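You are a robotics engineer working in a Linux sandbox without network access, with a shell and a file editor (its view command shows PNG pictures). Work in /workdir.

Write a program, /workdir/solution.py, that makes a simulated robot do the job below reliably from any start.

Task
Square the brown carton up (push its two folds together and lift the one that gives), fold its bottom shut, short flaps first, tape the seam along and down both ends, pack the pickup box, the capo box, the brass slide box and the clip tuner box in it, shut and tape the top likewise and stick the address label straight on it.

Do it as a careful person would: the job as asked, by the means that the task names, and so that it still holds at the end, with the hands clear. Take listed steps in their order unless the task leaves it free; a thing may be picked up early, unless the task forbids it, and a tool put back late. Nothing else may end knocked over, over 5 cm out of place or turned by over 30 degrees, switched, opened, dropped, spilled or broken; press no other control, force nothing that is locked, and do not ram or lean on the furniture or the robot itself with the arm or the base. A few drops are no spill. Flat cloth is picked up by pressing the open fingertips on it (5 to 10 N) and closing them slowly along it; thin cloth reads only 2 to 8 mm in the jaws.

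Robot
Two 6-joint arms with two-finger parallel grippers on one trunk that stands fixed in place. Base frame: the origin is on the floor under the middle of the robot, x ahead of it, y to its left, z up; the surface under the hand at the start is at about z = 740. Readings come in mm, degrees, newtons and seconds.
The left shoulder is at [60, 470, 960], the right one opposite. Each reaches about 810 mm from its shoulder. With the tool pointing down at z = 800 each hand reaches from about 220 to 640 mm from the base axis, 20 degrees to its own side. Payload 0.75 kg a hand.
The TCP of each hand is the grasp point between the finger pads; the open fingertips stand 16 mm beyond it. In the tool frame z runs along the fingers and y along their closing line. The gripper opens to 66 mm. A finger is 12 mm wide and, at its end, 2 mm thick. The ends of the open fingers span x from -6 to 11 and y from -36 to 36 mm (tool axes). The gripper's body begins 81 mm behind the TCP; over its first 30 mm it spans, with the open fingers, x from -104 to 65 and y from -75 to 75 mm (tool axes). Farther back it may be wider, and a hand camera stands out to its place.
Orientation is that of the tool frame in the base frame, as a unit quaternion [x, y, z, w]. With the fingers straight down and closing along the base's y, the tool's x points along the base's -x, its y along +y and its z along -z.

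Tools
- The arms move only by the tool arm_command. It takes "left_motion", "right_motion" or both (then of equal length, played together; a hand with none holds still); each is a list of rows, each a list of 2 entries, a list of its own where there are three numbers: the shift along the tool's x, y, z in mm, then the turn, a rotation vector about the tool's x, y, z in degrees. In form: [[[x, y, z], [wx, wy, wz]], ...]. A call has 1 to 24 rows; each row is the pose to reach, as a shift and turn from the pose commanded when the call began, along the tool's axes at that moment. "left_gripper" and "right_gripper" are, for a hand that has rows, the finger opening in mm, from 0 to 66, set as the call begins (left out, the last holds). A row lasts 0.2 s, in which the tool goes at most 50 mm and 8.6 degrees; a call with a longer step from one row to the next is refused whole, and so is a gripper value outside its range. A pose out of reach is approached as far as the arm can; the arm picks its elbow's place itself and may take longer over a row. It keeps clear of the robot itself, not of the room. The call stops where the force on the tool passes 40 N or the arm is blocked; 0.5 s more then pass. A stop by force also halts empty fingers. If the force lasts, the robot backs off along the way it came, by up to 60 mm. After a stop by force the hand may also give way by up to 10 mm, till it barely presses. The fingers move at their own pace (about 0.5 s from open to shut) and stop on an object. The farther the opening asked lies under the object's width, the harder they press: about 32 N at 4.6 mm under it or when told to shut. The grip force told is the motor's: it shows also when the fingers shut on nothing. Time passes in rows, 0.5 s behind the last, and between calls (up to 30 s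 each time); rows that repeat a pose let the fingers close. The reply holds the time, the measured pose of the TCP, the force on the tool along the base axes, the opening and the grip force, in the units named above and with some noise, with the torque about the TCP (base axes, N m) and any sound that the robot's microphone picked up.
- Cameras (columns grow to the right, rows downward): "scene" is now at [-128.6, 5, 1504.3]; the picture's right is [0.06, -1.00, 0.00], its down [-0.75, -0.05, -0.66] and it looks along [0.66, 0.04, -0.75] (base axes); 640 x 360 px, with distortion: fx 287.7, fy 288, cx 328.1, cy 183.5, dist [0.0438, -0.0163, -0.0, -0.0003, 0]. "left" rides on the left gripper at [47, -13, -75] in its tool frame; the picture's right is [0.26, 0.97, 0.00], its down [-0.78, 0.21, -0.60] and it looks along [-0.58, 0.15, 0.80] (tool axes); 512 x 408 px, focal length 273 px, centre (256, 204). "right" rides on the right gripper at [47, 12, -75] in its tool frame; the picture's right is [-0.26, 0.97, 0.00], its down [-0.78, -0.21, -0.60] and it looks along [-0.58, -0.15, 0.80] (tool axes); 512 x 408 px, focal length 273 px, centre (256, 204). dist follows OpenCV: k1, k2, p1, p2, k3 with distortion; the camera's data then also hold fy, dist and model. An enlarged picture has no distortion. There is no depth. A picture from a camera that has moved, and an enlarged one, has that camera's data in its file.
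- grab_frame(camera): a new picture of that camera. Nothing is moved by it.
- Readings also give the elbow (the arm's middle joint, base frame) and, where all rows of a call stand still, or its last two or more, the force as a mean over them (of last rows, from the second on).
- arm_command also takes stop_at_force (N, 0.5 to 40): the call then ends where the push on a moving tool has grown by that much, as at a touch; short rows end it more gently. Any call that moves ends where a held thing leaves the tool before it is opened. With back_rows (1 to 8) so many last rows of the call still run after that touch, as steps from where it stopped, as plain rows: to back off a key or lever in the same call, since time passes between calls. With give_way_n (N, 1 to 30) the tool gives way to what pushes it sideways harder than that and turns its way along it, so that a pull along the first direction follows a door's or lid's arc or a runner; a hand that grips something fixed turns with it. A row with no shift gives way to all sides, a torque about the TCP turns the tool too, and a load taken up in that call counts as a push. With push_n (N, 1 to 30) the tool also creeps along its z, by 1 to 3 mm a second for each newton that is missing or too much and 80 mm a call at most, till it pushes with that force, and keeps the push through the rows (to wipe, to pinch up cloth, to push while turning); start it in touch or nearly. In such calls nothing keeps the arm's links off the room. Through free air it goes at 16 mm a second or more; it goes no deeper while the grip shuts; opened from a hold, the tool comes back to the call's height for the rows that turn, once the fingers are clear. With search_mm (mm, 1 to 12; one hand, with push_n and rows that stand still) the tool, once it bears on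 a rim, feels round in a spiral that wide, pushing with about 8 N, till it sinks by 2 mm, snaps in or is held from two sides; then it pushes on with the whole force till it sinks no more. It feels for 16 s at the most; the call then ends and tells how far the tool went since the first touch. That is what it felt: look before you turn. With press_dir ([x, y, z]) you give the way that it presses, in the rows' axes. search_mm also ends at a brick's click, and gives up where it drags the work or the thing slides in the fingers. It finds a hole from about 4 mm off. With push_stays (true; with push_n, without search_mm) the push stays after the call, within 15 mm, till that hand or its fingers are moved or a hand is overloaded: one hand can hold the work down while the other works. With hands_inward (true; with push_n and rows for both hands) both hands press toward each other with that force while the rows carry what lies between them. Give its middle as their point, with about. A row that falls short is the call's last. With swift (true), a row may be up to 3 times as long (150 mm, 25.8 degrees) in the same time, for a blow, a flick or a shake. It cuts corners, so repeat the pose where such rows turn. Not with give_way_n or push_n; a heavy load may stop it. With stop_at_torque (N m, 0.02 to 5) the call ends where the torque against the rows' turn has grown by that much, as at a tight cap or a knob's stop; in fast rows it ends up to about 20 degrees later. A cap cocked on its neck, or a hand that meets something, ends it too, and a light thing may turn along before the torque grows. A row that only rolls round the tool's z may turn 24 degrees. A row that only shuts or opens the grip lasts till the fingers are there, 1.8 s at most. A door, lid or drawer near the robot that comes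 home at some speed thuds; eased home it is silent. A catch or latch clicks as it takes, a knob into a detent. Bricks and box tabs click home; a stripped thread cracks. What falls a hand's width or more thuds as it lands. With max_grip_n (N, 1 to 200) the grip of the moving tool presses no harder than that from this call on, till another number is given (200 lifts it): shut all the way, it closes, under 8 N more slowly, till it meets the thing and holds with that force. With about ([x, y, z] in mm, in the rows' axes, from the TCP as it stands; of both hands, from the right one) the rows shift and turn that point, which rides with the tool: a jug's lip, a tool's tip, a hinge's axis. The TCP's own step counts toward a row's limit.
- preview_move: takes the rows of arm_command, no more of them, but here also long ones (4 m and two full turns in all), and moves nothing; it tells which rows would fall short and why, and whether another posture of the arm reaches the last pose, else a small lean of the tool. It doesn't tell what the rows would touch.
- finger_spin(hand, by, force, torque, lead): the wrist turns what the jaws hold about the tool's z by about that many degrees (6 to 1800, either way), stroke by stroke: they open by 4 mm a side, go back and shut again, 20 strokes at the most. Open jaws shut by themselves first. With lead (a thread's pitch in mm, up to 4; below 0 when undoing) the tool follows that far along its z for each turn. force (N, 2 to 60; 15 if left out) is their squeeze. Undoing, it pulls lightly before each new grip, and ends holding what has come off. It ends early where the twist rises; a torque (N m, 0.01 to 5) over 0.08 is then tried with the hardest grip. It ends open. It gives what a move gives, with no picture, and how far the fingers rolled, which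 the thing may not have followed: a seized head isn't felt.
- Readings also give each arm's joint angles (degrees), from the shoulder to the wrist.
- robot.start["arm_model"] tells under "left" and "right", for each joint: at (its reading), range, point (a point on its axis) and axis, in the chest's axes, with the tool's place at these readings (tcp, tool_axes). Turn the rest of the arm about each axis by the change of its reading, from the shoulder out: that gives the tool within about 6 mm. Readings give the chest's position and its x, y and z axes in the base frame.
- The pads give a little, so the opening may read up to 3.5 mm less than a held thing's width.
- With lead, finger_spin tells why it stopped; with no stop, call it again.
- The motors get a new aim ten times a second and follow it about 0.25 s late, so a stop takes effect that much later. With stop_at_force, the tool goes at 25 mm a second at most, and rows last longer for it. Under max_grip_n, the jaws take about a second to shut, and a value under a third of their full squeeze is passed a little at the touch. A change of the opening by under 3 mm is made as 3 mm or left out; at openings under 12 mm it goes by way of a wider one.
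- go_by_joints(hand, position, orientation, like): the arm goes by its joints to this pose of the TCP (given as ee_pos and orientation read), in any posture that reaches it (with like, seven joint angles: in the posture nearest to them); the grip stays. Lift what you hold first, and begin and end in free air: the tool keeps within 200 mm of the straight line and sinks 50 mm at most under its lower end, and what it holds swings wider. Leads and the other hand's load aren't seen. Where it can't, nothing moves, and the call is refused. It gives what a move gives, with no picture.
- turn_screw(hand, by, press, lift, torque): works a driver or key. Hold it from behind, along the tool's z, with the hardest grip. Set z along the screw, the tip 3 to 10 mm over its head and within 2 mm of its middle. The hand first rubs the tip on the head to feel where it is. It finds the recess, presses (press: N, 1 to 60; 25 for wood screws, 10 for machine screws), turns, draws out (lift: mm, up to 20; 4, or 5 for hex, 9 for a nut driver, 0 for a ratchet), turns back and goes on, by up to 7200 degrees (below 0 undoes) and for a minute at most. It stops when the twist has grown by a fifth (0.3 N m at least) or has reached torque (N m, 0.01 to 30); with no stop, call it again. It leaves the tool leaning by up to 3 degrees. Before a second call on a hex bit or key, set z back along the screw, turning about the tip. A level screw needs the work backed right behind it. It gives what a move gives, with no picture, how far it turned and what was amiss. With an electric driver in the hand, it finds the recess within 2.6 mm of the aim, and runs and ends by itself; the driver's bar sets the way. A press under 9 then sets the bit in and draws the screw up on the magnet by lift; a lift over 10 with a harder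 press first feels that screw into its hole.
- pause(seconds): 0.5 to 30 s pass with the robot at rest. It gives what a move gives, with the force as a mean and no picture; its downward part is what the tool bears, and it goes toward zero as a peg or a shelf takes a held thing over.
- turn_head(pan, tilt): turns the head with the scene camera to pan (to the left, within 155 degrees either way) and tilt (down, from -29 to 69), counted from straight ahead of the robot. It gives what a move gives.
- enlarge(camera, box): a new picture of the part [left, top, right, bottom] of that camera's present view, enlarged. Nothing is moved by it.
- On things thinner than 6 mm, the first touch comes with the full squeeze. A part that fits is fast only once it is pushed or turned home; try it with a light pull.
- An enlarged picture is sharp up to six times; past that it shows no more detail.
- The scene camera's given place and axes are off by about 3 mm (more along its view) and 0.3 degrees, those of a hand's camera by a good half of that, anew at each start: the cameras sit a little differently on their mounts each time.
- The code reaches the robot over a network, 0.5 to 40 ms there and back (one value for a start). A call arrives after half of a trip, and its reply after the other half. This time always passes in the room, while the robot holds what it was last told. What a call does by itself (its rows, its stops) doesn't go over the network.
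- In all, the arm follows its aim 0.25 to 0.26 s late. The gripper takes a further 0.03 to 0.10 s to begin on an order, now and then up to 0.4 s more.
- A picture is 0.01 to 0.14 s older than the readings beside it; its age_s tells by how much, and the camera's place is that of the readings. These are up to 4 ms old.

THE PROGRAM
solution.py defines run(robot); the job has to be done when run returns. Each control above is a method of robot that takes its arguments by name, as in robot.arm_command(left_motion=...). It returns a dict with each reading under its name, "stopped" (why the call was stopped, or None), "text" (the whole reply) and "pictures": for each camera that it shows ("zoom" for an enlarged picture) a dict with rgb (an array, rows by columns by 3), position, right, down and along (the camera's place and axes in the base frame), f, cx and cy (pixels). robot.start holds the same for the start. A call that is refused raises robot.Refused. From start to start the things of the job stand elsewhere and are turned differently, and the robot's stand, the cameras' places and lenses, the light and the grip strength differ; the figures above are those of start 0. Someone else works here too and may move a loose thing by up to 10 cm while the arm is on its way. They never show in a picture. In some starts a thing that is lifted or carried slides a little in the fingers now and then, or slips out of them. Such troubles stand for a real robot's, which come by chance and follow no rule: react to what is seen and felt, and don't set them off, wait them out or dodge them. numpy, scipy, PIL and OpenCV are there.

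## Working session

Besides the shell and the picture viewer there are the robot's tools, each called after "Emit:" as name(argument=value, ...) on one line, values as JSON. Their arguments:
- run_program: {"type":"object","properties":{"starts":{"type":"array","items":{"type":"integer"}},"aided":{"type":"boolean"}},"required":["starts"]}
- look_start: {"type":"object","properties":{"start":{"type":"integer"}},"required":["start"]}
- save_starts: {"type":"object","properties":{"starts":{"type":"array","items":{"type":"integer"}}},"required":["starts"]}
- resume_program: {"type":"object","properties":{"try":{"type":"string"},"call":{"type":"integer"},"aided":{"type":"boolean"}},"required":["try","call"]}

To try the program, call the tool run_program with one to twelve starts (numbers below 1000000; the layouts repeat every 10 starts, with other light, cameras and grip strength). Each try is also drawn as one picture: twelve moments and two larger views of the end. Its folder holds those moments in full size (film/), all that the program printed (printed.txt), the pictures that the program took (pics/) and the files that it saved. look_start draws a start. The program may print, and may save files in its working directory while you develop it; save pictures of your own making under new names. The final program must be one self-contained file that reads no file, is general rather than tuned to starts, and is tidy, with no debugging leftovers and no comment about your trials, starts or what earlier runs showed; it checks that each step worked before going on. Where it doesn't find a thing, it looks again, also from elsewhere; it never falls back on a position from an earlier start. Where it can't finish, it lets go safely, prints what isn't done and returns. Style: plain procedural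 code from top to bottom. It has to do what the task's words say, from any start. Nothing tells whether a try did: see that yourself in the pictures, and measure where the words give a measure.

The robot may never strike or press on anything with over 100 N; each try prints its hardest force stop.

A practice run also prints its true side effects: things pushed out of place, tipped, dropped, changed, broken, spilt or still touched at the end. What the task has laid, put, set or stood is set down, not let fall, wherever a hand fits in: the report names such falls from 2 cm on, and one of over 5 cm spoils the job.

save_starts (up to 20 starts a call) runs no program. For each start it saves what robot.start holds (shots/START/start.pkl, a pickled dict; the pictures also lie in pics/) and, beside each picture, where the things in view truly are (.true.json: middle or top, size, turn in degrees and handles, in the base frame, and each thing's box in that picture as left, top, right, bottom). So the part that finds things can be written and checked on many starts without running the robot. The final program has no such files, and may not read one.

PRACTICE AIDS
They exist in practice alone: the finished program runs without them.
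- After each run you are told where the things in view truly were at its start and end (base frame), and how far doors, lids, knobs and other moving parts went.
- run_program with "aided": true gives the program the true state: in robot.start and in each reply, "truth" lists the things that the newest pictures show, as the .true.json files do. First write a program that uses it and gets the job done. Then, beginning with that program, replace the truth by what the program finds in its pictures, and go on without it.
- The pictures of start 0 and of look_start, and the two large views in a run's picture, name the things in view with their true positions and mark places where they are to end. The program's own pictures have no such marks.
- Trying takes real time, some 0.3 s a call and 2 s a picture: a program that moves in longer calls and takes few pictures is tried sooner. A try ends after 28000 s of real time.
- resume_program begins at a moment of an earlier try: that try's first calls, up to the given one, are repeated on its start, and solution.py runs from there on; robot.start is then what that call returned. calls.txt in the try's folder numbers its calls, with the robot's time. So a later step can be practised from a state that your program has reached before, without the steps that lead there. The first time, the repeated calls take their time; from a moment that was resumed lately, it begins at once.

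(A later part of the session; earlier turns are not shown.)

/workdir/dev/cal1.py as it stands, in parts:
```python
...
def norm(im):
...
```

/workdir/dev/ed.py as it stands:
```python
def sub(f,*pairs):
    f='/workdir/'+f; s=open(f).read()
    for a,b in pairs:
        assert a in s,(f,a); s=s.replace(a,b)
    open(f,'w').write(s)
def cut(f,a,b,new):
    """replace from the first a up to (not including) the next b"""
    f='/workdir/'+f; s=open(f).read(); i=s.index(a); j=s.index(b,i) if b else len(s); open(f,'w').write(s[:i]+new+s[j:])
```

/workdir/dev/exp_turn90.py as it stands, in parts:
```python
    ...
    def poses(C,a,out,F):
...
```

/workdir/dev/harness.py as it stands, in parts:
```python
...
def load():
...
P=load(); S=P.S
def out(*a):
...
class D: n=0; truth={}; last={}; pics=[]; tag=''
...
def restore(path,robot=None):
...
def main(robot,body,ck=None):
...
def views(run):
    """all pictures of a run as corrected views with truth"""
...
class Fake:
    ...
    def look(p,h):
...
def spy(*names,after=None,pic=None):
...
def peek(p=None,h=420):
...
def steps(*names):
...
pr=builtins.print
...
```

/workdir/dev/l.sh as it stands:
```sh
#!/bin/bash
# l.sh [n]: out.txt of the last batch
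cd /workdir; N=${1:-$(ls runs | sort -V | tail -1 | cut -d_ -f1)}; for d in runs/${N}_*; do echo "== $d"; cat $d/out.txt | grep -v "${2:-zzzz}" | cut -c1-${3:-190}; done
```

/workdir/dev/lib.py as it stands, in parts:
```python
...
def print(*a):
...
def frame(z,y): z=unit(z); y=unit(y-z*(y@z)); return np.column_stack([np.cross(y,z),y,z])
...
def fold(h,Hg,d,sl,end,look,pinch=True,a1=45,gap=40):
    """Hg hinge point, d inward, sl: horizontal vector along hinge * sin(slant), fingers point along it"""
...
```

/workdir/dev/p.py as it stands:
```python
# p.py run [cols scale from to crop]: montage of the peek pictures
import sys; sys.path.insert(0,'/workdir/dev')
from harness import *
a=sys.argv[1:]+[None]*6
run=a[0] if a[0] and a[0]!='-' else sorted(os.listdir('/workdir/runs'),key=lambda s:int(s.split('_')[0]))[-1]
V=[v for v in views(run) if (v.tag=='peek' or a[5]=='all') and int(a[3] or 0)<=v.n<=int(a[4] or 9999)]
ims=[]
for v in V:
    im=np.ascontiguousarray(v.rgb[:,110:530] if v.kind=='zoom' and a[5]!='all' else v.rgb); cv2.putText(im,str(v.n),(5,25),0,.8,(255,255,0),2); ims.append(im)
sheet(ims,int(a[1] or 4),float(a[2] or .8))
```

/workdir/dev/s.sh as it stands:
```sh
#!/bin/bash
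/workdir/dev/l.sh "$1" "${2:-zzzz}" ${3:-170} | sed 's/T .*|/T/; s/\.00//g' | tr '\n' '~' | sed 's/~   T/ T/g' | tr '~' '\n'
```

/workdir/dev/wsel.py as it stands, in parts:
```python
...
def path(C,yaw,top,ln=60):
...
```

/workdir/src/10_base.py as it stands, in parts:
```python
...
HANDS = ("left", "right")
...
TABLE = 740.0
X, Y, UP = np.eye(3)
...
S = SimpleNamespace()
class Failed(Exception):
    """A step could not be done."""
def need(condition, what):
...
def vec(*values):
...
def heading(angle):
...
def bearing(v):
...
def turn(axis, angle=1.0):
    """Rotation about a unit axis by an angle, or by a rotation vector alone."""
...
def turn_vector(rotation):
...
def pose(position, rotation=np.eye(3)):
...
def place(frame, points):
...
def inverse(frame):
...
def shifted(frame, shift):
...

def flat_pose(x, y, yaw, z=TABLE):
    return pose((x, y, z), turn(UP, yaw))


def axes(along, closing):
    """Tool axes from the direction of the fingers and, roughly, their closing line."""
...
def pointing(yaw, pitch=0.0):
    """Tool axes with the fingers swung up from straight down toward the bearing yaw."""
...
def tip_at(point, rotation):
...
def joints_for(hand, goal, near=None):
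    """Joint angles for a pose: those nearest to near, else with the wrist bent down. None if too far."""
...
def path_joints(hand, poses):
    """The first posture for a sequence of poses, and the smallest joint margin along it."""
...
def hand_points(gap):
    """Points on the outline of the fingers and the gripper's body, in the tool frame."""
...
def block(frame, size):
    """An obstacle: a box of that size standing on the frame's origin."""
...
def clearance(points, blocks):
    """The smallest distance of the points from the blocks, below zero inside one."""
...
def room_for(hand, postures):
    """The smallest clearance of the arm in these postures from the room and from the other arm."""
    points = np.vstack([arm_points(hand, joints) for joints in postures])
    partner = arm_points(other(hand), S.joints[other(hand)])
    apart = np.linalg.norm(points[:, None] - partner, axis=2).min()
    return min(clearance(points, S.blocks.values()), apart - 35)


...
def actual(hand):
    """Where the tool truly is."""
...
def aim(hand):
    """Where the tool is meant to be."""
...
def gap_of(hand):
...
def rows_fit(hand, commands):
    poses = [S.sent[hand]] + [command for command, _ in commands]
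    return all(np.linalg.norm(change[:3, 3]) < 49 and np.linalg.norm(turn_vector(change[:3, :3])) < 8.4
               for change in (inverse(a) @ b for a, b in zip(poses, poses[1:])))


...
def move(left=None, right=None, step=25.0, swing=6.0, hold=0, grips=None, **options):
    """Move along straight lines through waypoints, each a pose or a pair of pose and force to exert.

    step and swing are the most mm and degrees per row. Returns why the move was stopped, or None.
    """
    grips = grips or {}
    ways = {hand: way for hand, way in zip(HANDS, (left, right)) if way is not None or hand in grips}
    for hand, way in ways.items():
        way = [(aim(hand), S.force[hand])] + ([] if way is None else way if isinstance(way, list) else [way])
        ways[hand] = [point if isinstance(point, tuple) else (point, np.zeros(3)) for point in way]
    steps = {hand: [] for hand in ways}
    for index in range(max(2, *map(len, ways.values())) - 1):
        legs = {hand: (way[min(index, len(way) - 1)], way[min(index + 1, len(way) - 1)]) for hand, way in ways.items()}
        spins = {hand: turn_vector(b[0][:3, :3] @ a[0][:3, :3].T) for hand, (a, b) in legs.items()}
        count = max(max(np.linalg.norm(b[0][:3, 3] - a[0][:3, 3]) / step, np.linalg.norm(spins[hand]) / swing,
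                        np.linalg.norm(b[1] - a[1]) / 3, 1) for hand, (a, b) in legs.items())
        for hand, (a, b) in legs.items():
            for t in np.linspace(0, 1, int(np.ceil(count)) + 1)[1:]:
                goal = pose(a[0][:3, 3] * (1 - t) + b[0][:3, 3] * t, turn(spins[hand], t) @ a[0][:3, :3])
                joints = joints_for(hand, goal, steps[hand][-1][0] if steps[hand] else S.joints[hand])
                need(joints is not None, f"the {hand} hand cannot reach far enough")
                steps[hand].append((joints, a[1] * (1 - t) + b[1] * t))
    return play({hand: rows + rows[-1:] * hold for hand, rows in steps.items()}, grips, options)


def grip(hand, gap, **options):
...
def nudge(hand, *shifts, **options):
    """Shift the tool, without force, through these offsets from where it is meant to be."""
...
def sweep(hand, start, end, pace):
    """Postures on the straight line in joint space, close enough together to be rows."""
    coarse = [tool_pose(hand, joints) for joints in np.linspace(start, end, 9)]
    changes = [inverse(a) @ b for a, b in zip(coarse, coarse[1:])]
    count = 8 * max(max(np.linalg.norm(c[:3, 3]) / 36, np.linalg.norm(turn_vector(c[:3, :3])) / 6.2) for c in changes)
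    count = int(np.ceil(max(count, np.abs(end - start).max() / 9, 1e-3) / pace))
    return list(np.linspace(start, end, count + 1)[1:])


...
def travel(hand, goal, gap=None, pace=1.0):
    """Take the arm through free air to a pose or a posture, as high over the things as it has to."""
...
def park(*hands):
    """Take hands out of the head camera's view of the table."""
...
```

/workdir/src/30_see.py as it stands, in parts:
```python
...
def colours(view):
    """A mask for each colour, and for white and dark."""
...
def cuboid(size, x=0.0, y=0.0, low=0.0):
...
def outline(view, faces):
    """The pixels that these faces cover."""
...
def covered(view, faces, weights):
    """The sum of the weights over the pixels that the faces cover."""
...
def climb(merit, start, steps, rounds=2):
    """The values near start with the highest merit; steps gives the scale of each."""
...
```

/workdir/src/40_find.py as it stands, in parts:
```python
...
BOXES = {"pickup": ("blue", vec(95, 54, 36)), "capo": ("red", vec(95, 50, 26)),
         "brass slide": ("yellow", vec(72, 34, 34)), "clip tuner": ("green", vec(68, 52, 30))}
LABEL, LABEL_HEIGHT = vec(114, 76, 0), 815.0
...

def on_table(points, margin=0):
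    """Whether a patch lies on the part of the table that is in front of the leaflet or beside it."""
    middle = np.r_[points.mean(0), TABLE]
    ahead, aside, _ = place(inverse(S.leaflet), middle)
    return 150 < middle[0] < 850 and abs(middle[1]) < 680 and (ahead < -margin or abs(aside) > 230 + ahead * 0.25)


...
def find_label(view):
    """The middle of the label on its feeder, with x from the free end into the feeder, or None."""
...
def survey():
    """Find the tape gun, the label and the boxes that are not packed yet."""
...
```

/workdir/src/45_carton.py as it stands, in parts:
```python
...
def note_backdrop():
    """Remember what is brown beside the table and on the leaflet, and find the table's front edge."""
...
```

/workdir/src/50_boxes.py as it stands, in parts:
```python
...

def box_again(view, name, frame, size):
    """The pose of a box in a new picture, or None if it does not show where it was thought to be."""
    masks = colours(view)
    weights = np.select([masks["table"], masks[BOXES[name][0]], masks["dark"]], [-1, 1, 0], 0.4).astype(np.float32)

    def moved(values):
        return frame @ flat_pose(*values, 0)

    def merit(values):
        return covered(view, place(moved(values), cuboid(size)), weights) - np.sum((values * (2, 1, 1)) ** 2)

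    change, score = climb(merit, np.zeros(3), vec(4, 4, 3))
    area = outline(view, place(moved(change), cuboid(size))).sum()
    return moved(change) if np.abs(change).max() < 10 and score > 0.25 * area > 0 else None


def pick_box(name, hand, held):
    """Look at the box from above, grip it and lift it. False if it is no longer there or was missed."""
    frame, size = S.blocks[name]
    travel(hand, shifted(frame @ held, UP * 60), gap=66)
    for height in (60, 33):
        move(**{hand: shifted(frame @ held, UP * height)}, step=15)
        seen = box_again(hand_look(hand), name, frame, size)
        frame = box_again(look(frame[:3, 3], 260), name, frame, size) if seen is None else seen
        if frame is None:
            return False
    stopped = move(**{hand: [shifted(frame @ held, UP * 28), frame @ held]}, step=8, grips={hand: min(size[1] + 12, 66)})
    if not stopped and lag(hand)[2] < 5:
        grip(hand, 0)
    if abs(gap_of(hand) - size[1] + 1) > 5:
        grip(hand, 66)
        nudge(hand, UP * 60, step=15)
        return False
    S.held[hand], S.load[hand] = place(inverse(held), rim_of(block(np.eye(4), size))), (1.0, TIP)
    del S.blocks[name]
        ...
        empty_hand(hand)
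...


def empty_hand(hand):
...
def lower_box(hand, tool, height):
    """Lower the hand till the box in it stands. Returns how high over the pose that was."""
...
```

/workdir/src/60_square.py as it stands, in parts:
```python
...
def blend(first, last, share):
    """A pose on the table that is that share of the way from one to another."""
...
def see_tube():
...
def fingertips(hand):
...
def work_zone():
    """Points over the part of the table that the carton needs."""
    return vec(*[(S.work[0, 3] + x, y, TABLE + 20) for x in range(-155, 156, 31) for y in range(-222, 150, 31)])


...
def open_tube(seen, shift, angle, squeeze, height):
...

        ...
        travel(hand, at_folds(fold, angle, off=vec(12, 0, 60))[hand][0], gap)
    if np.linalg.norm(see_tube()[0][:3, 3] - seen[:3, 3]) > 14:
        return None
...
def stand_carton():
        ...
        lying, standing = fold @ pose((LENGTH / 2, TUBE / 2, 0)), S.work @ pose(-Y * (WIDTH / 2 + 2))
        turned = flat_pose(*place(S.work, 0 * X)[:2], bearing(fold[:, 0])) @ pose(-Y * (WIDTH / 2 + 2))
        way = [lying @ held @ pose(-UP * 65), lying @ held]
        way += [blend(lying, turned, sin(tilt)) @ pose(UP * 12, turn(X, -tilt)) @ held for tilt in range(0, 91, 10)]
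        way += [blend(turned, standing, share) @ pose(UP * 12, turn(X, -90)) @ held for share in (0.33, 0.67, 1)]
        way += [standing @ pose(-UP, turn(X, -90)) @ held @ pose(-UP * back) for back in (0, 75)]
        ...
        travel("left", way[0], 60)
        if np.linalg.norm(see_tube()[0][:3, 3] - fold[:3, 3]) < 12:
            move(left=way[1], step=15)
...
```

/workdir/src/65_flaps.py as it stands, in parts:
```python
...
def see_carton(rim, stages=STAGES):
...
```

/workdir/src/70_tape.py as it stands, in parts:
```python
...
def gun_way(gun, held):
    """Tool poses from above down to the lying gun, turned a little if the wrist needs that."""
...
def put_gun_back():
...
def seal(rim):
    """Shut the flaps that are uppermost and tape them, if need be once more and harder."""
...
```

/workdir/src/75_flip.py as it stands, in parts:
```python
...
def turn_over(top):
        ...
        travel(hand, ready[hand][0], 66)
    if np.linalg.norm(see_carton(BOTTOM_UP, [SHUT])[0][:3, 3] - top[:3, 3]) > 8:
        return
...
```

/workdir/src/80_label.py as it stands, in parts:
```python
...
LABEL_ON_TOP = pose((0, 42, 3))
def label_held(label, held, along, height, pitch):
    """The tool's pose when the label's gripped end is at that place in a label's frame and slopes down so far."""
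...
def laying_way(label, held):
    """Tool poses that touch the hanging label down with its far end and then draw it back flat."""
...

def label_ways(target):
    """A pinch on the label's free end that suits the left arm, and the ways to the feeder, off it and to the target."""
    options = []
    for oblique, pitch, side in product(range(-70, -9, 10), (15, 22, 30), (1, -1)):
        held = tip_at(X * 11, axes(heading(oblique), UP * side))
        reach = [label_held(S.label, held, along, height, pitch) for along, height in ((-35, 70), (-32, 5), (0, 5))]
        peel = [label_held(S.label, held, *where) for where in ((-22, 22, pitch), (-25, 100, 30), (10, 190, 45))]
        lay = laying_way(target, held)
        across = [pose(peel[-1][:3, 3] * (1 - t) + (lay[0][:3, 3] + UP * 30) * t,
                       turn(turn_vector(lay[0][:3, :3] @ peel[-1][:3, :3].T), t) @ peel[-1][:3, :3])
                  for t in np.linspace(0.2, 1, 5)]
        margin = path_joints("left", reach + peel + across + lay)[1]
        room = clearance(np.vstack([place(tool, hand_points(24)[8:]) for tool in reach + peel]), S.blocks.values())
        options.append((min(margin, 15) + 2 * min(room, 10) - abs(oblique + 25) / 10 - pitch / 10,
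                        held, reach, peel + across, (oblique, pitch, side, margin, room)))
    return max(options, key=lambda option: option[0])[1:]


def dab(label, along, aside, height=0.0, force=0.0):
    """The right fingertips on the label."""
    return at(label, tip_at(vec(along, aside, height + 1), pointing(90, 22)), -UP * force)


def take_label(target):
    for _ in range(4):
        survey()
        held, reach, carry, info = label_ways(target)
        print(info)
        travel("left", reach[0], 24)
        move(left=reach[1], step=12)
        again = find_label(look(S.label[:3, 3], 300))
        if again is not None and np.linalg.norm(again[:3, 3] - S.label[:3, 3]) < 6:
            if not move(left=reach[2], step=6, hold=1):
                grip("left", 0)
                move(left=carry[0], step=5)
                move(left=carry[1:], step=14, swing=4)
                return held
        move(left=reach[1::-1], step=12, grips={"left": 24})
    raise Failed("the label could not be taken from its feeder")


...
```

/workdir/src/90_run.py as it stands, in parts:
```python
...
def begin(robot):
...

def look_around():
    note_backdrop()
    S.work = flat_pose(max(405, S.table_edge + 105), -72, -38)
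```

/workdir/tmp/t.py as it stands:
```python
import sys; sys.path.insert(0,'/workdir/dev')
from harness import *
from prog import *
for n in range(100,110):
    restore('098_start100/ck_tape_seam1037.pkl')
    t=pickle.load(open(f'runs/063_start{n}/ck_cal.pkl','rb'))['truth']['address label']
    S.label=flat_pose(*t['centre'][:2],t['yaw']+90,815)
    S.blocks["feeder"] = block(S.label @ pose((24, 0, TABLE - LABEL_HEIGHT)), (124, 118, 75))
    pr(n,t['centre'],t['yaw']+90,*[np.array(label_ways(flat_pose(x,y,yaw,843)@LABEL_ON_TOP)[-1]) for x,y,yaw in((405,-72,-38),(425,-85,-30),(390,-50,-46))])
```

```bash
cd /workdir; cat > tmp/t2.py <<'E'
import sys; sys.path.insert(0,'/workdir/dev')
from harness import *
from prog import *
for n in (101,108):
    restore('098_start100/ck_tape_seam1037.pkl')
    t=pickle.load(open(f'runs/063_start{n}/ck_cal.pkl','rb'))['truth']['address label']
    S.label=flat_pose(*t['centre'][:2],t['yaw']+90,815)
    S.blocks["feeder"] = block(S.label @ pose((24, 0, TABLE - LABEL_HEIGHT)), (124, 118, 75))
    target=flat_pose(405,-72,-38,843)@LABEL_ON_TOP
    for side in (-1,):
      for oblique in range(-90,11,20):
        s=''
        for pitch in (15,25,35,45):
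            held = tip_at(X * 11, axes(heading(oblique), UP * side))
            reach = [label_held(S.label, held, along, height, pitch) for along, height in ((-35, 70), (-32, 5), (0, 5))]
            peel = [label_held(S.label, held, *where) for where in ((-22, 22, pitch), (-25, 100, 30), (10, 190, 45))]
            room = clearance(np.vstack([place(tool, hand_points(24)[8:]) for tool in reach + peel]), S.blocks.values())
            s+=f'  {pitch}: {path_joints("left",reach)[1]:.0f} {path_joints("left",peel)[1]:.0f} r{room:.0f}'
        pr(n,side,oblique,s,'lay',round(path_joints('left',laying_way(target,held))[1]),joints_for('left',reach[1]))
E
python3 tmp/t2.py
```

```text
101 -1 -90   15: 22 26 r-6  25: 22 26 r-9  35: 21 25 r-13  45: 21 25 r-27 lay -99 [-43.   48.7 135.2  71.   88.7 -49. ]
101 -1 -70   15: 21 23 r-14  25: 21 23 r3  35: 22 23 r9  45: 23 23 r6 lay -99 [-44.5  37.1 150.2  85.8  75.4 -54.5]
101 -1 -50   15: 7 10 r-11  25: 7 10 r7  35: 9 10 r5  45: 12 10 r4 lay 21 [-36.4  24.5 163.7 112.1  65.9 -61.4]
101 -1 -30   15: -1 -50 r-3  25: -1 -50 r1  35: 2 -50 r7  45: 6 -50 r6 lay 19 [ -8.   10.  171.6 157.4  53.9 -64.5]
101 -1 -10   15: 6 -36 r-11  25: 7 -36 r5  35: 9 -36 r3  45: 11 -36 r4 lay 4 [  27.     2.   167.  -134.9   37.8  -91.1]
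101 -1 10   15: 20 -10 r-3  25: 21 -10 r11  35: 22 -10 r9  45: 23 -10 r6 lay -38 [  41.3    7.9  154.5  -83.4   45.5 -124.5]
108 -1 -90   15: 21 15 r-6  25: 21 15 r-9  35: 20 15 r-13  45: 20 15 r-27 lay -99 [-38.2  48.9 124.5  51.9  93.9 -40.1]
108 -1 -70   15: 27 30 r5  25: 29 30 r9  35: 31 30 r9  45: 33 30 r6 lay -99 [-43.3  36.7 138.7  60.3  78.2 -42.9]
108 -1 -50   15: 20 22 r-1  25: 20 22 r-5  35: 21 22 r-8  45: 23 22 r-6 lay 21 [-44.5  23.6 153.1  74.6  63.8 -49.2]
108 -1 -30   15: 5 9 r-15  25: 6 9 r-21  35: 8 9 r-15  45: 11 9 r-2 lay 19 [-37.   10.1 166.6 101.5  51.6 -59.7]
108 -1 -10   15: -99 -24 r-18  25: -99 -24 r-24  35: -1 -24 r-17  45: 3 -24 r-5 lay 4 [ -4.6  -1.5 175.2 159.3  40.1 -77.3]
108 -1 10   15: 1 -37 r-19  25: 2 -37 r-25  35: 4 -37 r-18  45: 7 -37 r-5 lay -38 [  38.9    0.5  170.6 -119.2   41.3 -110.7]
```

```bash
cd /workdir; python3 - <<'E'
import sys; sys.path.insert(0,'dev')
from ed import *
sub('src/80_label.py',('product(range(-70, -9, 10), (15, 22, 30), (1, -1))','product(range(-70, -9, 5), (15, 22, 30, 38), (1, -1))'))
E
python3 tmp/t.py | sed -n '2p;3p;9p'; cat > solution.py <<'E'
import sys; sys.path.insert(0,'/workdir/dev')
from harness import *
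from prog import *
def body():
    S.blocks={k:v for k,v in S.blocks.items() if k not in BOXES}
    mv=P.move; top=see_carton(103,[SHUT])[0]@LABEL_ON_TOP
    def m(*a,**k):
        r=mv(*a,**k); h='left' if fingertips('right')[1]<-300 else 'right'
        if h=='right' and k.get('grips'): return r
        D.tag='peek'; look(fingertips(h)-UP*20,200); D.tag=''; t=D.last.get('address label')
        out(D.n,h[0],lag(h),t and (place(inverse(top),t['centre']),t['yaw']+90,t['tilt']),D.last.get('brown carton',{}).get('centre'))
        return r
    spy('take_label')
    try: P.move=m; steps('stick_label'); peek(h=260); out(D.last['address label'])
    finally: pass
def run(robot): main(robot,body,'098_start100/ck_tape_seam1037.pkl')
E
```

```text
101 [399.0, 473.0, 815.0] 24.0 [-10.   15.    1.    4.5  10.5] [-10.   15.    1.    6.2  10.5] [-10.   15.    1.    3.3  10.5]
102 [565.0, 333.0, 815.0] 24.0 [-55.   15.   -1.   17.1  12.9] [-55.   15.   -1.   17.1  12.9] [-55.   15.   -1.   13.5  12.9]
108 [375.0, 440.0, 815.0] 0.0 [-60.   22.   -1.   12.9   7.5] [-65.   30.   -1.   13.2  10.8] [-55.   22.   -1.   13.5   3.3]
```

Emit:
resume_program(try="098_start100", call=573, aided=true)

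```text
start 100: the program ran to its end; ended at 1367 s after 82 calls; force stops 0; side effects: none; picture: runs/099_start100/film.png
truly, at the start (base frame, mm): brown carton middle [452.0, 88.0, 742.0], turned -81.0 degrees; pickup box middle [623.0, 274.0, 758.0], turned -42.0 degrees; brown carton inside top [408.0, 81.0, 828.0], turned -81.0 degrees; capo box middle [549.0, -303.0, 753.0], turned 36.0 degrees; brass slide box middle [365.0, 306.0, 757.0], turned -17.0 degrees; clip tuner box middle [388.0, -270.0, 755.0], turned 7.0 degrees; address label middle [459.0, 448.0, 815.0], turned -105.0 degrees; brown carton back bottom flap middle [385.0, -94.0, 752.0], turned to 0.0 degrees (shut 90.0, open 0.0); label feeder middle [484.0, 441.0, 777.0], turned -105.0 degrees; brown carton back wall middle [477.0, -80.0, 752.0], turned to 178.0 degrees (shut 90.0, open 0.0); brown carton front bottom flap middle [359.0, 74.0, 742.0], turned to 0.0 degrees (shut 90.0, open 0.0); brown carton left bottom flap middle [358.0, 109.0, 749.0], turned to 0.0 degrees (shut 90.0, open 0.0); brown carton left wall middle [447.0, 123.0, 749.0], turned to 2.0 degrees (shut 90.0, open 0.0); brown carton back top flap middle [570.0, -66.0, 752.0], turned to 0.0 degrees (shut 90.0, open 0.0); brown carton left top flap middle [536.0, 136.0, 749.0], turned to 0.0 degrees (shut 90.0, open 0.0); brown carton front top flap middle [545.0, 102.0, 742.0], turned to 0.0 degrees (shut 90.0, open 0.0)
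truly, at the end (base frame, mm): brown carton middle [455.0, 14.0, 792.0], turned -38.0 degrees; address label middle [428.0, -22.0, 845.0], turned -128.0 degrees; label feeder middle [484.0, 441.0, 777.0], turned -105.0 degrees; red tape gun middle [523.0, -443.0, 769.0], turned 4.0 degrees
truly, parts that move: brown carton back bottom flap turns from 90 (shut) to 0 (open) degrees: 0 at the start, 0 to 0 on the way, 0 at the end; brown carton back wall turns from 90 (shut) to 0 (open) degrees: 178 at the start, 90.5 to 178 on the way, 90.6 at the end; brown carton front bottom flap turns from 90 (shut) to 0 (open) degrees: 0 at the start, 0 to 0 on the way, 0 at the end; brown carton left bottom flap turns from 90 (shut) to 0 (open) degrees: 0 at the start, 0 to 0 on the way, 0 at the end; brown carton left wall turns from 90 (shut) to 0 (open) degrees: 2 at the start, 2 to 89.5 on the way, 89.4 at the end; brown carton back top flap turns from 90 (shut) to 0 (open) degrees: 0 at the start, 0 to 90.3 on the way, 89.9 at the end; brown carton left top flap turns from 90 (shut) to 0 (open) degrees: 0 at the start, 0 to 90 on the way, 90 at the end; brown carton front top flap turns from 90 (shut) to 0 (open) degrees: 0 at the start, 0 to 90.3 on the way, 90.2 at the end
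```

```bash
cd /workdir; dev/s.sh | sed 's/array//' | head -50; python3 dev/p.py - 7 .65
```

```text
== runs/099_start100
(-30, 15, -1, np.float64(19.604143570055278), np.float64(15.875056582129455))
596 l [-1.4 -0.7 -0.9] (([-265.6,  390.2,  -31. ]), -15.0, 0) [455.0, 13.0, 792.0]
599 l [-1.4 -1.2 -1.9] (([-265.6,  390.2,  -31. ]), -15.0, 0) [455.0, 13.0, 792.0]
601 l [-0.1 -0.8  2. ] (([-264.8,  390.8,  -28. ]), -15.0, 0) [455.0, 13.0, 792.0]
603 l [ 0.7 -0.1 -0.7] (([-285.7,  383.4,  -20. ]), -15.0, 11) [455.0, 13.0, 792.0]
607 l [-1.9 -0.8 -1.6] (([ 56.6,  -0.2, 110. ]), -37.0, 62) [455.0, 13.0, 792.0]
[607] take_label (428,-23,846|-38.0) -> (-3,8,0|-120.0)
609 l [-2.3 -1.3 -1.4] (([56.4, -1.6, 80. ]), -38.0, 63) [455.0, 13.0, 792.0]
611 l [-0.7 -1.  -1.1] (([46. ,  0.4, 53. ]), -38.0, 63) [455.0, 13.0, 792.0]
613 l [ 0.1 -0.5 -1.2] (([32.5,  1.3, 46. ]), -37.0, 58) [455.0, 13.0, 792.0]
615 l [ 0.1 -0.3 -2. ] (([23.9,  0.9, 40. ]), -37.0, 48) [455.0, 13.0, 792.0]
617 l [-0.4 -0.4 -1.2] (([16. , -0.2, 34. ]), -38.0, 39) [455.0, 13.0, 792.0]
619 l [-0.6  0.2 -1.9] (([ 9.6, -0.2, 26. ]), -38.0, 29) [455.0, 13.0, 792.0]
621 l [ 0.1 -0.1 -1.1] (([ 5.4,  0.4, 18. ]), -38.0, 19) [455.0, 13.0, 792.0]
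623 l [ 0.5 -0.1  0.6] (([ 2.5,  0.7, 12. ]), -38.0, 9) [455.0, 13.0, 792.0]
625 l [ 1.  -0.7  2.5] (([2.5, 0.7, 8. ]), -38.0, 1) [455.0, 13.0, 792.0]
628 r [-1.   1.1  0.8] (([2.5, 0.7, 8. ]), -38.0, 0) [455.0, 14.0, 792.0]
631 r [-1.2  1.4  0.6] (([-0.3,  1. ,  0. ]), -38.0, 0) [455.0, 14.0, 792.0]
635 r [-1.6  1.2 -0.9] (([-0.3,  1. ,  0. ]), -38.0, 0) [455.0, 14.0, 792.0]
638 r [-0.5 -0.7 -1.6] (([-0.3,  1. ,  0. ]), -38.0, 0) [455.0, 14.0, 792.0]
641 r [ 0.7 -0.3 -2.7] (([-0.3,  1. ,  0. ]), -38.0, 0) [455.0, 14.0, 792.0]
644 r [-0.1  0.5 -1.7] (([-0.3,  1. , -1. ]), -38.0, 0) [455.0, 14.0, 792.0]
647 r [-0.4  0.9 -0.8] (([-0.3,  1. , -1. ]), -38.0, 0) [455.0, 14.0, 792.0]
650 r [ 0.7 -0.  -0.6] (([-0.3,  1. , -1. ]), -38.0, 0) [455.0, 14.0, 792.0]
653 r [-0.1  0.8 -2. ] (([-0.3,  1. , -1. ]), -38.0, 0) [455.0, 14.0, 792.0]
CKPT stick_label 654 t=1366.7 T [455.0, 14.0, 792.0] -38.0 90
{'name': 'address label', 'centre': [428.0, -22.0, 845.0], 'size': [76.0, 114.0, 0.0], 'yaw': -128.0, 'tilt': 0, 'foot_top_z': [844.0, 846.0]}
```

View /workdir/tmp/a.png

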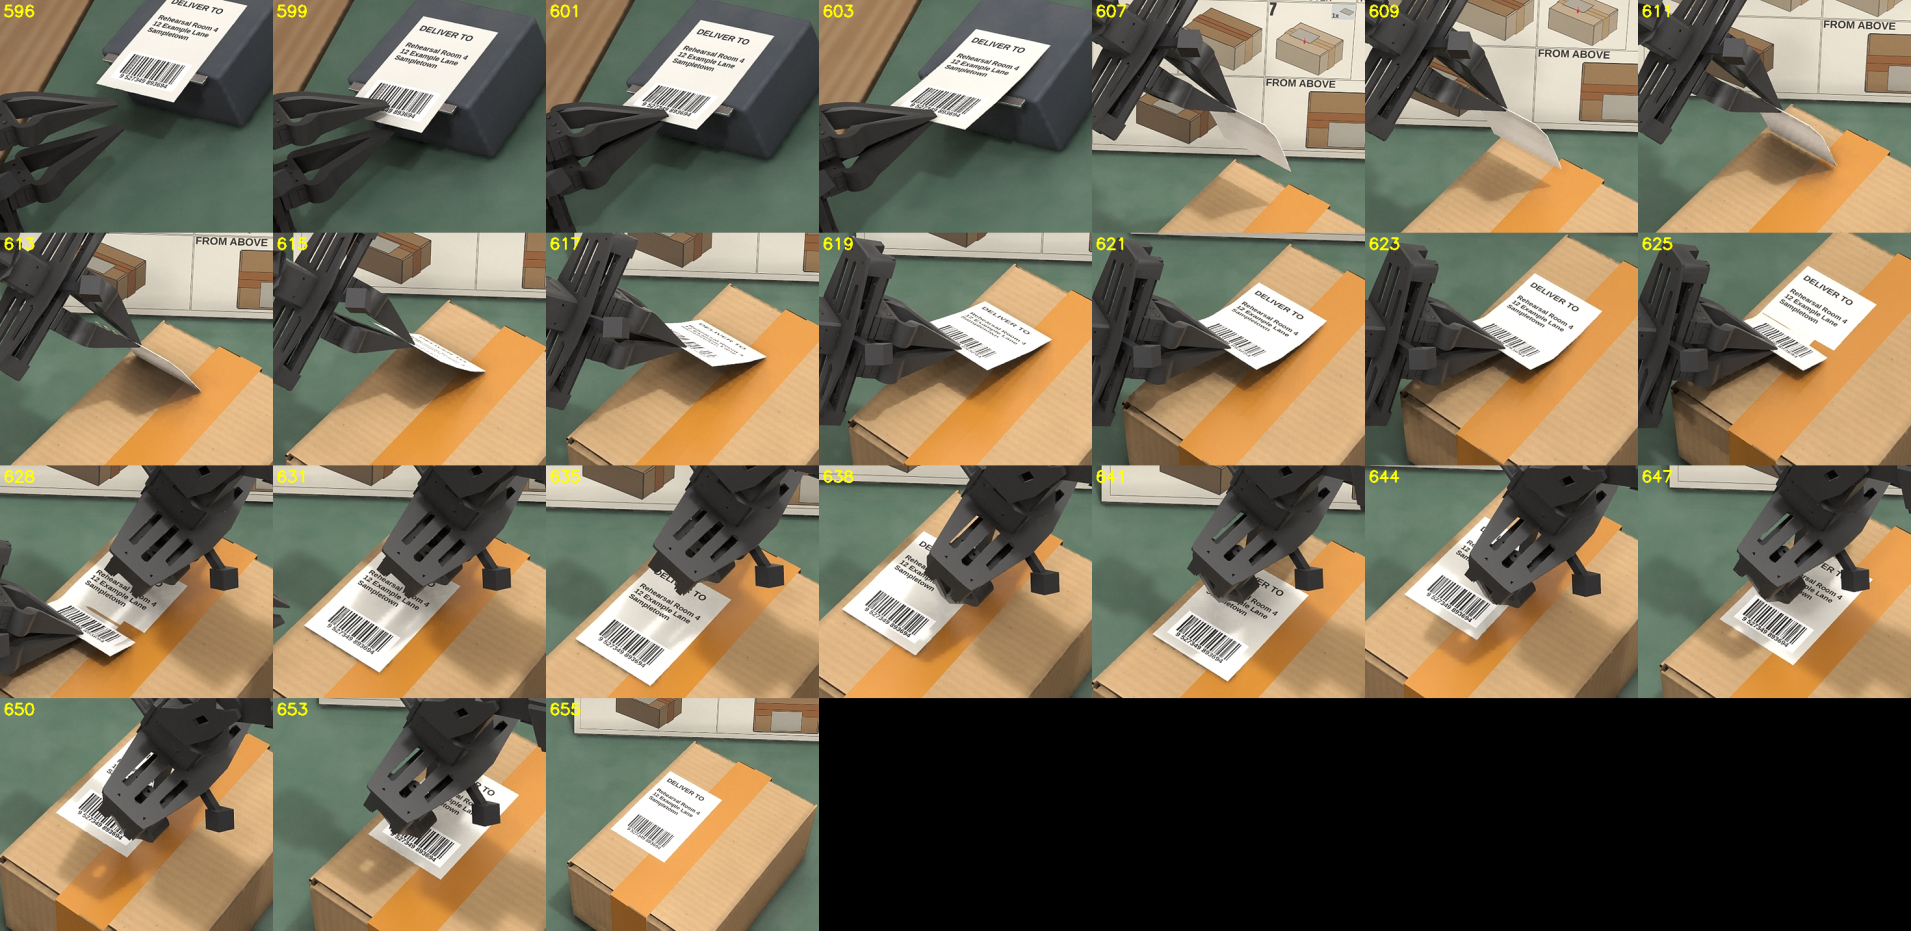

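```bash
cd /workdir
python3 - <<'E'
import sys; sys.path.insert(0,'dev')
from ed import *
cut('src/50_boxes.py','def box_again','def pick_box','''def box_again(view, name, frame, size):
    """The pose of a box in a new picture, or None if it does not show where it was thought to be."""
    masks = colours(view)
    weights = np.select([masks["table"], masks[BOXES[name][0]], masks["dark"]], [-1, 1, 0], 0.4)
    change, share = refit(view, frame, size, weights)
    return frame @ flat_pose(*change, 0) if np.abs(change).max() < 10 and share > 0.25 else None


''')
sub('src/40_find.py',('def on_table(','''def refit(view, frame, size, weights):
    """The shift and turn in its own frame with which a block fits best, and the mean weight that it then covers."""
    weights = weights.astype(np.float32)

    def faces(values):
        return place(frame @ flat_pose(*values, 0), cuboid(size))

    change, score = climb(lambda values: covered(view, faces(values), weights) - np.sum((values * (2, 1, 1)) ** 2),
                          np.zeros(3), vec(4, 4, 3))
    return change, score / max(outline(view, faces(change)).sum(), 1)


def on_table('''))
cut('src/80_label.py','def label_ways',None,'''def label_ways(target):
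    """A pinch on the label's free end that suits the left arm, the way to it, and the way on to over the target."""
    options = []
    for oblique, pitch, side in product(range(-70, -9, 5), (15, 22, 30, 38), (1, -1)):
        held = tip_at(X * 11, axes(heading(oblique), UP * side))
        reach = [label_held(S.label, held, along, height, pitch) for along, height in ((-35, 70), (-32, 5), (0, 5))]
        peel = [label_held(S.label, held, *where) for where in ((-22, 22, pitch), (-25, 100, 30))]
        lay = laying_way(target, held)
        high, over = label_held(S.label, held, 60, 180, 45), shifted(lay[0], UP * 30)
        across = [between(high, over, share) for share in np.linspace(0, 1, 6)]
        margin = path_joints("left", reach + peel + across + lay)[1]
        room = clearance(np.vstack([place(tool, hand_points(24)[8:]) for tool in reach + peel]), S.blocks.values())
        options.append((min(margin, 15) + 2 * min(room, 10) - abs(oblique + 25) / 10 - pitch / 10,
                        held, reach, peel + across))
    return max(options, key=lambda option: option[0])[1:]


def take_label(target):
    """Pinch the label's free end, peel it off and take it over the target. Returns the pinch."""
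    for _ in range(4):
        survey()
        held, reach, carry = label_ways(target)
        travel("left", reach[0], 24)
        move(left=reach[1], step=12)
        again = find_label(look(S.label[:3, 3], 300))
        if again is not None and np.linalg.norm(again[:3, 3] - S.label[:3, 3]) < 6:
            if not move(left=reach[2], step=6, hold=1):
                grip("left", 0)
                move(left=carry[0], step=5)
                move(left=carry[1:], step=14, swing=4)
                if find_label(look(S.label[:3, 3], 300)) is None:
                    return held
                continue
        move(left=reach[1::-1], step=12, grips={"left": 24})
    raise Failed("the label could not be taken from its feeder")


def label_error(frame):
    """How far the label is shifted and turned from a frame over the carton, or None if it does not show there."""
    view = look(frame[:3, 3], 240)
    masks = colours(view)
    change, share = refit(view, frame, LABEL, masks["white"] * 1.0 - (masks["brown"] | masks["orange"] | masks["table"]))
    return change if share > 0.4 else None


def dab(label, along, aside, height=0.0, force=0.0):
    """The right fingertips on the label."""
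    return at(label, tip_at(vec(along, aside, height + 1), pointing(90, 22)), -UP * force)


def lay_label():
    """Lay the label on the carton, setting it straight before it sticks, and take the left fingers out from under it."""
    label = see_carton(UPRIGHT, [SHUT])[0] @ LABEL_ON_TOP
    held = take_label(label)
    label = aimed = see_carton(UPRIGHT, [SHUT])[0] @ LABEL_ON_TOP
    move(left=laying_way(aimed, held)[0], step=10, hold=6)
    move(left=laying_way(aimed, held)[1:-3], step=6, swing=3)
    for _ in range(3):
        move(left=laying_way(aimed, held)[-3], step=5, swing=2, hold=2)
        error = label_error(label @ pose((5, 0, 16), turn(Y, 20)))
        if error is None or np.all(np.abs(error) < (10, 4, 3)):
            break
        aimed = aimed @ inverse(flat_pose(*error, 0))
    move(left=laying_way(aimed, held)[-2:], step=5, swing=3)
    travel("right", dab(label, 40, 0, 60)[0], 0)
    move(right=[dab(label, 40, 0, 10), dab(label, 40, 0, force=8)], step=8, hold=2)
    grip("left", 12)
    back = -aim("left")[:3, 2] * (1, 1, 0)
    nudge("left", back * 35, back * 60 + UP * 50, step=8)
    park("left")
    move(right=dab(label, 40, 0, 20))


def smooth_label():
    """Press the label down all over, and see that it lies straight."""
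    park(*HANDS)
    label = see_carton(UPRIGHT, [SHUT])[0] @ LABEL_ON_TOP
    error = label_error(label)
    need(error is not None, "the label is not on the carton")
    label = label @ flat_pose(*error, 0)
    travel("right", dab(label, 22, -22, 50)[0], 44)
    for along, aside in product((22, 0, -22), (-22, 22)):
        move(right=[dab(label, along, aside, 12), dab(label, along, aside, force=10)], step=8, hold=2)
        move(right=dab(label, along, aside, 12))
    park("right")
    need(abs(error[2]) < 5, f"the label is {abs(error[2]):.0f} degrees askew")
''')
sub('src/10_base.py',('def flat_pose(','''def between(first, last, share):
    """The pose that is that share of the straight way from one to another."""
    spin = turn_vector(last[:3, :3] @ first[:3, :3].T)
    return pose(first[:3, 3] * (1 - share) + last[:3, 3] * share, turn(spin, share) @ first[:3, :3])


def flat_pose('''),
('''        spins = {hand: turn_vector(b[0][:3, :3] @ a[0][:3, :3].T) for hand, (a, b) in legs.items()}
        count = max(max(np.linalg.norm(b[0][:3, 3] - a[0][:3, 3]) / step, np.linalg.norm(spins[hand]) / swing,
                        np.linalg.norm(b[1] - a[1]) / 3, 1) for hand, (a, b) in legs.items())
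''','''        count = max(max(apart(a[0], b[0]) / step, turned(a[0], b[0]) / swing, np.linalg.norm(b[1] - a[1]) / 3, 1)
                    for a, b in legs.values())
'''),('''                goal = pose(a[0][:3, 3] * (1 - t) + b[0][:3, 3] * t, turn(spins[hand], t) @ a[0][:3, :3])
                joints = joints_for(hand, goal, steps''','''                joints = joints_for(hand, between(a[0], b[0], t), steps'''),
('def between(','''def apart(first, last):
    return np.linalg.norm(first[:3, 3] - last[:3, 3])


def turned(first, last):
    return np.linalg.norm(turn_vector(last[:3, :3] @ first[:3, :3].T))


def between('''),
('''    return all(np.linalg.norm(change[:3, 3]) < 49 and np.linalg.norm(turn_vector(change[:3, :3])) < 8.4
               for change in (inverse(a) @ b for a, b in zip(poses, poses[1:])))''','''    return all(apart(a, b) < 49 and turned(a, b) < 8.4 for a, b in zip(poses, poses[1:]))'''),
('''    changes = [inverse(a) @ b for a, b in zip(coarse, coarse[1:])]
    count = 8 * max(max(np.linalg.norm(c[:3, 3]) / 36, np.linalg.norm(turn_vector(c[:3, :3])) / 6.2) for c in changes)
''','''    count = 8 * max(max(apart(a, b) / 36, turned(a, b) / 6.2) for a, b in zip(coarse, coarse[1:]))
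'''),('''    apart = np.linalg.norm(points[:, None] - partner, axis=2).min()
    return min(clearance(points, S.blocks.values()), apart - 35)''','''    return min(clearance(points, S.blocks.values()), np.linalg.norm(points[:, None] - partner, axis=2).min() - 35)'''))
sub('src/60_square.py',('''        turned = flat_pose(''','''        midway = flat_pose('''),('blend(lying, turned,','blend(lying, midway,'),('blend(turned, standing','blend(midway, standing'),
('np.linalg.norm(see_tube()[0][:3, 3] - seen[:3, 3])','apart(see_tube()[0], seen)'),('np.linalg.norm(see_tube()[0][:3, 3] - fold[:3, 3])','apart(see_tube()[0], fold)'),
('''    return vec(*[(S.work[0, 3] + x, y, TABLE + 20) for x in range(-155, 156, 31) for y in range(-222, 150, 31)])''','''    area = vec(*[(S.work[0, 3] + x, y, TABLE + 20) for x in range(-155, 156, 31) for y in range(-222, 150, 31)])
    return np.vstack([area] + [place(tool, hand_points(66)) for tool in gun_way(S.gun, GUN_GRIP)])'''),
('"""Points over the part of the table that the carton needs."""','"""Points over the parts of the table that the carton needs, and the hand that takes the tape gun."""'))
sub('src/75_flip.py',('np.linalg.norm(see_carton(BOTTOM_UP, [SHUT])[0][:3, 3] - top[:3, 3])','apart(see_carton(BOTTOM_UP, [SHUT])[0], top)'))
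sub('src/80_label.py',('np.linalg.norm(again[:3, 3] - S.label[:3, 3])','apart(again, S.label)'))
cut('src/90_run.py','def look_around',None,'''def look_around():
    note_backdrop()
    S.work = flat_pose(max(405, S.table_edge + 105), -72, -38)


def let_go():
    """Set down what the hands hold, open them and take them out of the way."""
    for hand in HANDS[::-1]:
        if hand == "right" and S.gun is None and hand in S.busy:
            nudge(hand, UP * 40, step=10)
            put_gun_back()
        elif len(S.held[hand]):
            lower_box(hand, shifted(aim(hand), -UP * (aim(hand)[2, 3] - TABLE - 22)), int(aim(hand)[2, 3] - TABLE - 22))
        empty_hand(hand)
        move(**{hand: actual(hand)}, grips={hand: max(S.gap[hand], min(gap_of(hand) + 12, 66))}, hold=3)
        S.busy.discard(hand)
    park(*HANDS)


STEPS = (("calibrate the arms", calibrate),
         ("look at the table", look_around),
         ("square the carton up", square_carton),
         ("stand it bottom up", stand_carton),
         ("shut and tape its bottom", lambda: seal(BOTTOM_UP)),
         ("turn it over", flip_carton),
         ("pack the boxes", pack_boxes),
         ("shut and tape its top", lambda: seal(UPRIGHT)),
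         ("lay the label on it", lay_label),
         ("press the label down", smooth_label))


def attempt(action):
    """Do something. Returns what went wrong, or None."""
    try:
        action()
    except (Failed, S.robot.Refused, ValueError, cv2.error) as trouble:
        return str(trouble) or "an unknown fault"
    return None


def run(robot):
    begin(robot)
    for index, (name, step) in enumerate(STEPS):
        for _ in range(3):
            trouble = attempt(step)
            if trouble is None:
                break
            print(f"Trouble in the step '{name}': {trouble}.")
            attempt(let_go)
        else:
            print("Not done:", "; ".join(name for name, _ in STEPS[index:]) + ".")
            return
    print("Done: the carton is packed, taped and labelled.")
''')
E
cat > tmp/t.py <<'E'
import sys; sys.path.insert(0,'/workdir/dev')
from harness import *
from prog import *
restore('098_start100/ck_tape_seam1037.pkl')
V={v.n:v for v in views('099_start100')}
L=flat_pose(428,-23,-38,846)
for n,fr in ((621,L@pose((5,0,16),turn(Y,20))),(655,L)):
    P.look=lambda p,h:V[n]
    for d in ((0,0,0),(5,-6,8),(-10,10,-15),(0,25,25)): pr(n,d,label_error(fr@flat_pose(*d,0)))
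for n in range(100,110):
    restore('098_start100/ck_tape_seam1037.pkl')
    t=pickle.load(open(f'runs/063_start{n}/ck_cal.pkl','rb'))['truth']['address label']
    S.label=flat_pose(*t['centre'][:2],t['yaw']+90,815)
    S.blocks["feeder"] = block(S.label @ pose((24, 0, TABLE - LABEL_HEIGHT)), (124, 118, 75))
    T=flat_pose(405,-72,-38,843)@LABEL_ON_TOP
    h,r,c=label_ways(T); pr(n,round(bearing(h[:,2])),h[2,1],round(path_joints('left',r+c+laying_way(T,h))[1]),end=' | ')
E
python3 tmp/t.py
```

```text
621 (0, 0, 0) [ 3.2 -2.9  1.6]
621 (5, -6, 8) [-0.4  3.4 -6.1]
621 (-10, 10, -15) [14.4 -8.9 16.5]
621 (0, 25, 25) [ -7.6 -26.6 -22.1]
655 (0, 0, 0) [-0.4  0.2  0.1]
655 (5, -6, 8) [-4.   6.6 -7.7]
655 (-10, 10, -15) [11.6 -7.  15.2]
655 (0, 25, 25) [-10.4 -22.1 -24.4]
100 -30 -1.0 19 | 101 -10 1.0 4 | 102 -55 -1.0 17 | 103 -30 -1.0 19 | 104 -30 -1.0 19 | 105 -30 -1.0 19 | 106 -45 -1.0 16 | 107 -35 -1.0 16 | 108 -60 -1.0 13 | 109 -30 -1.0 19 | 
```

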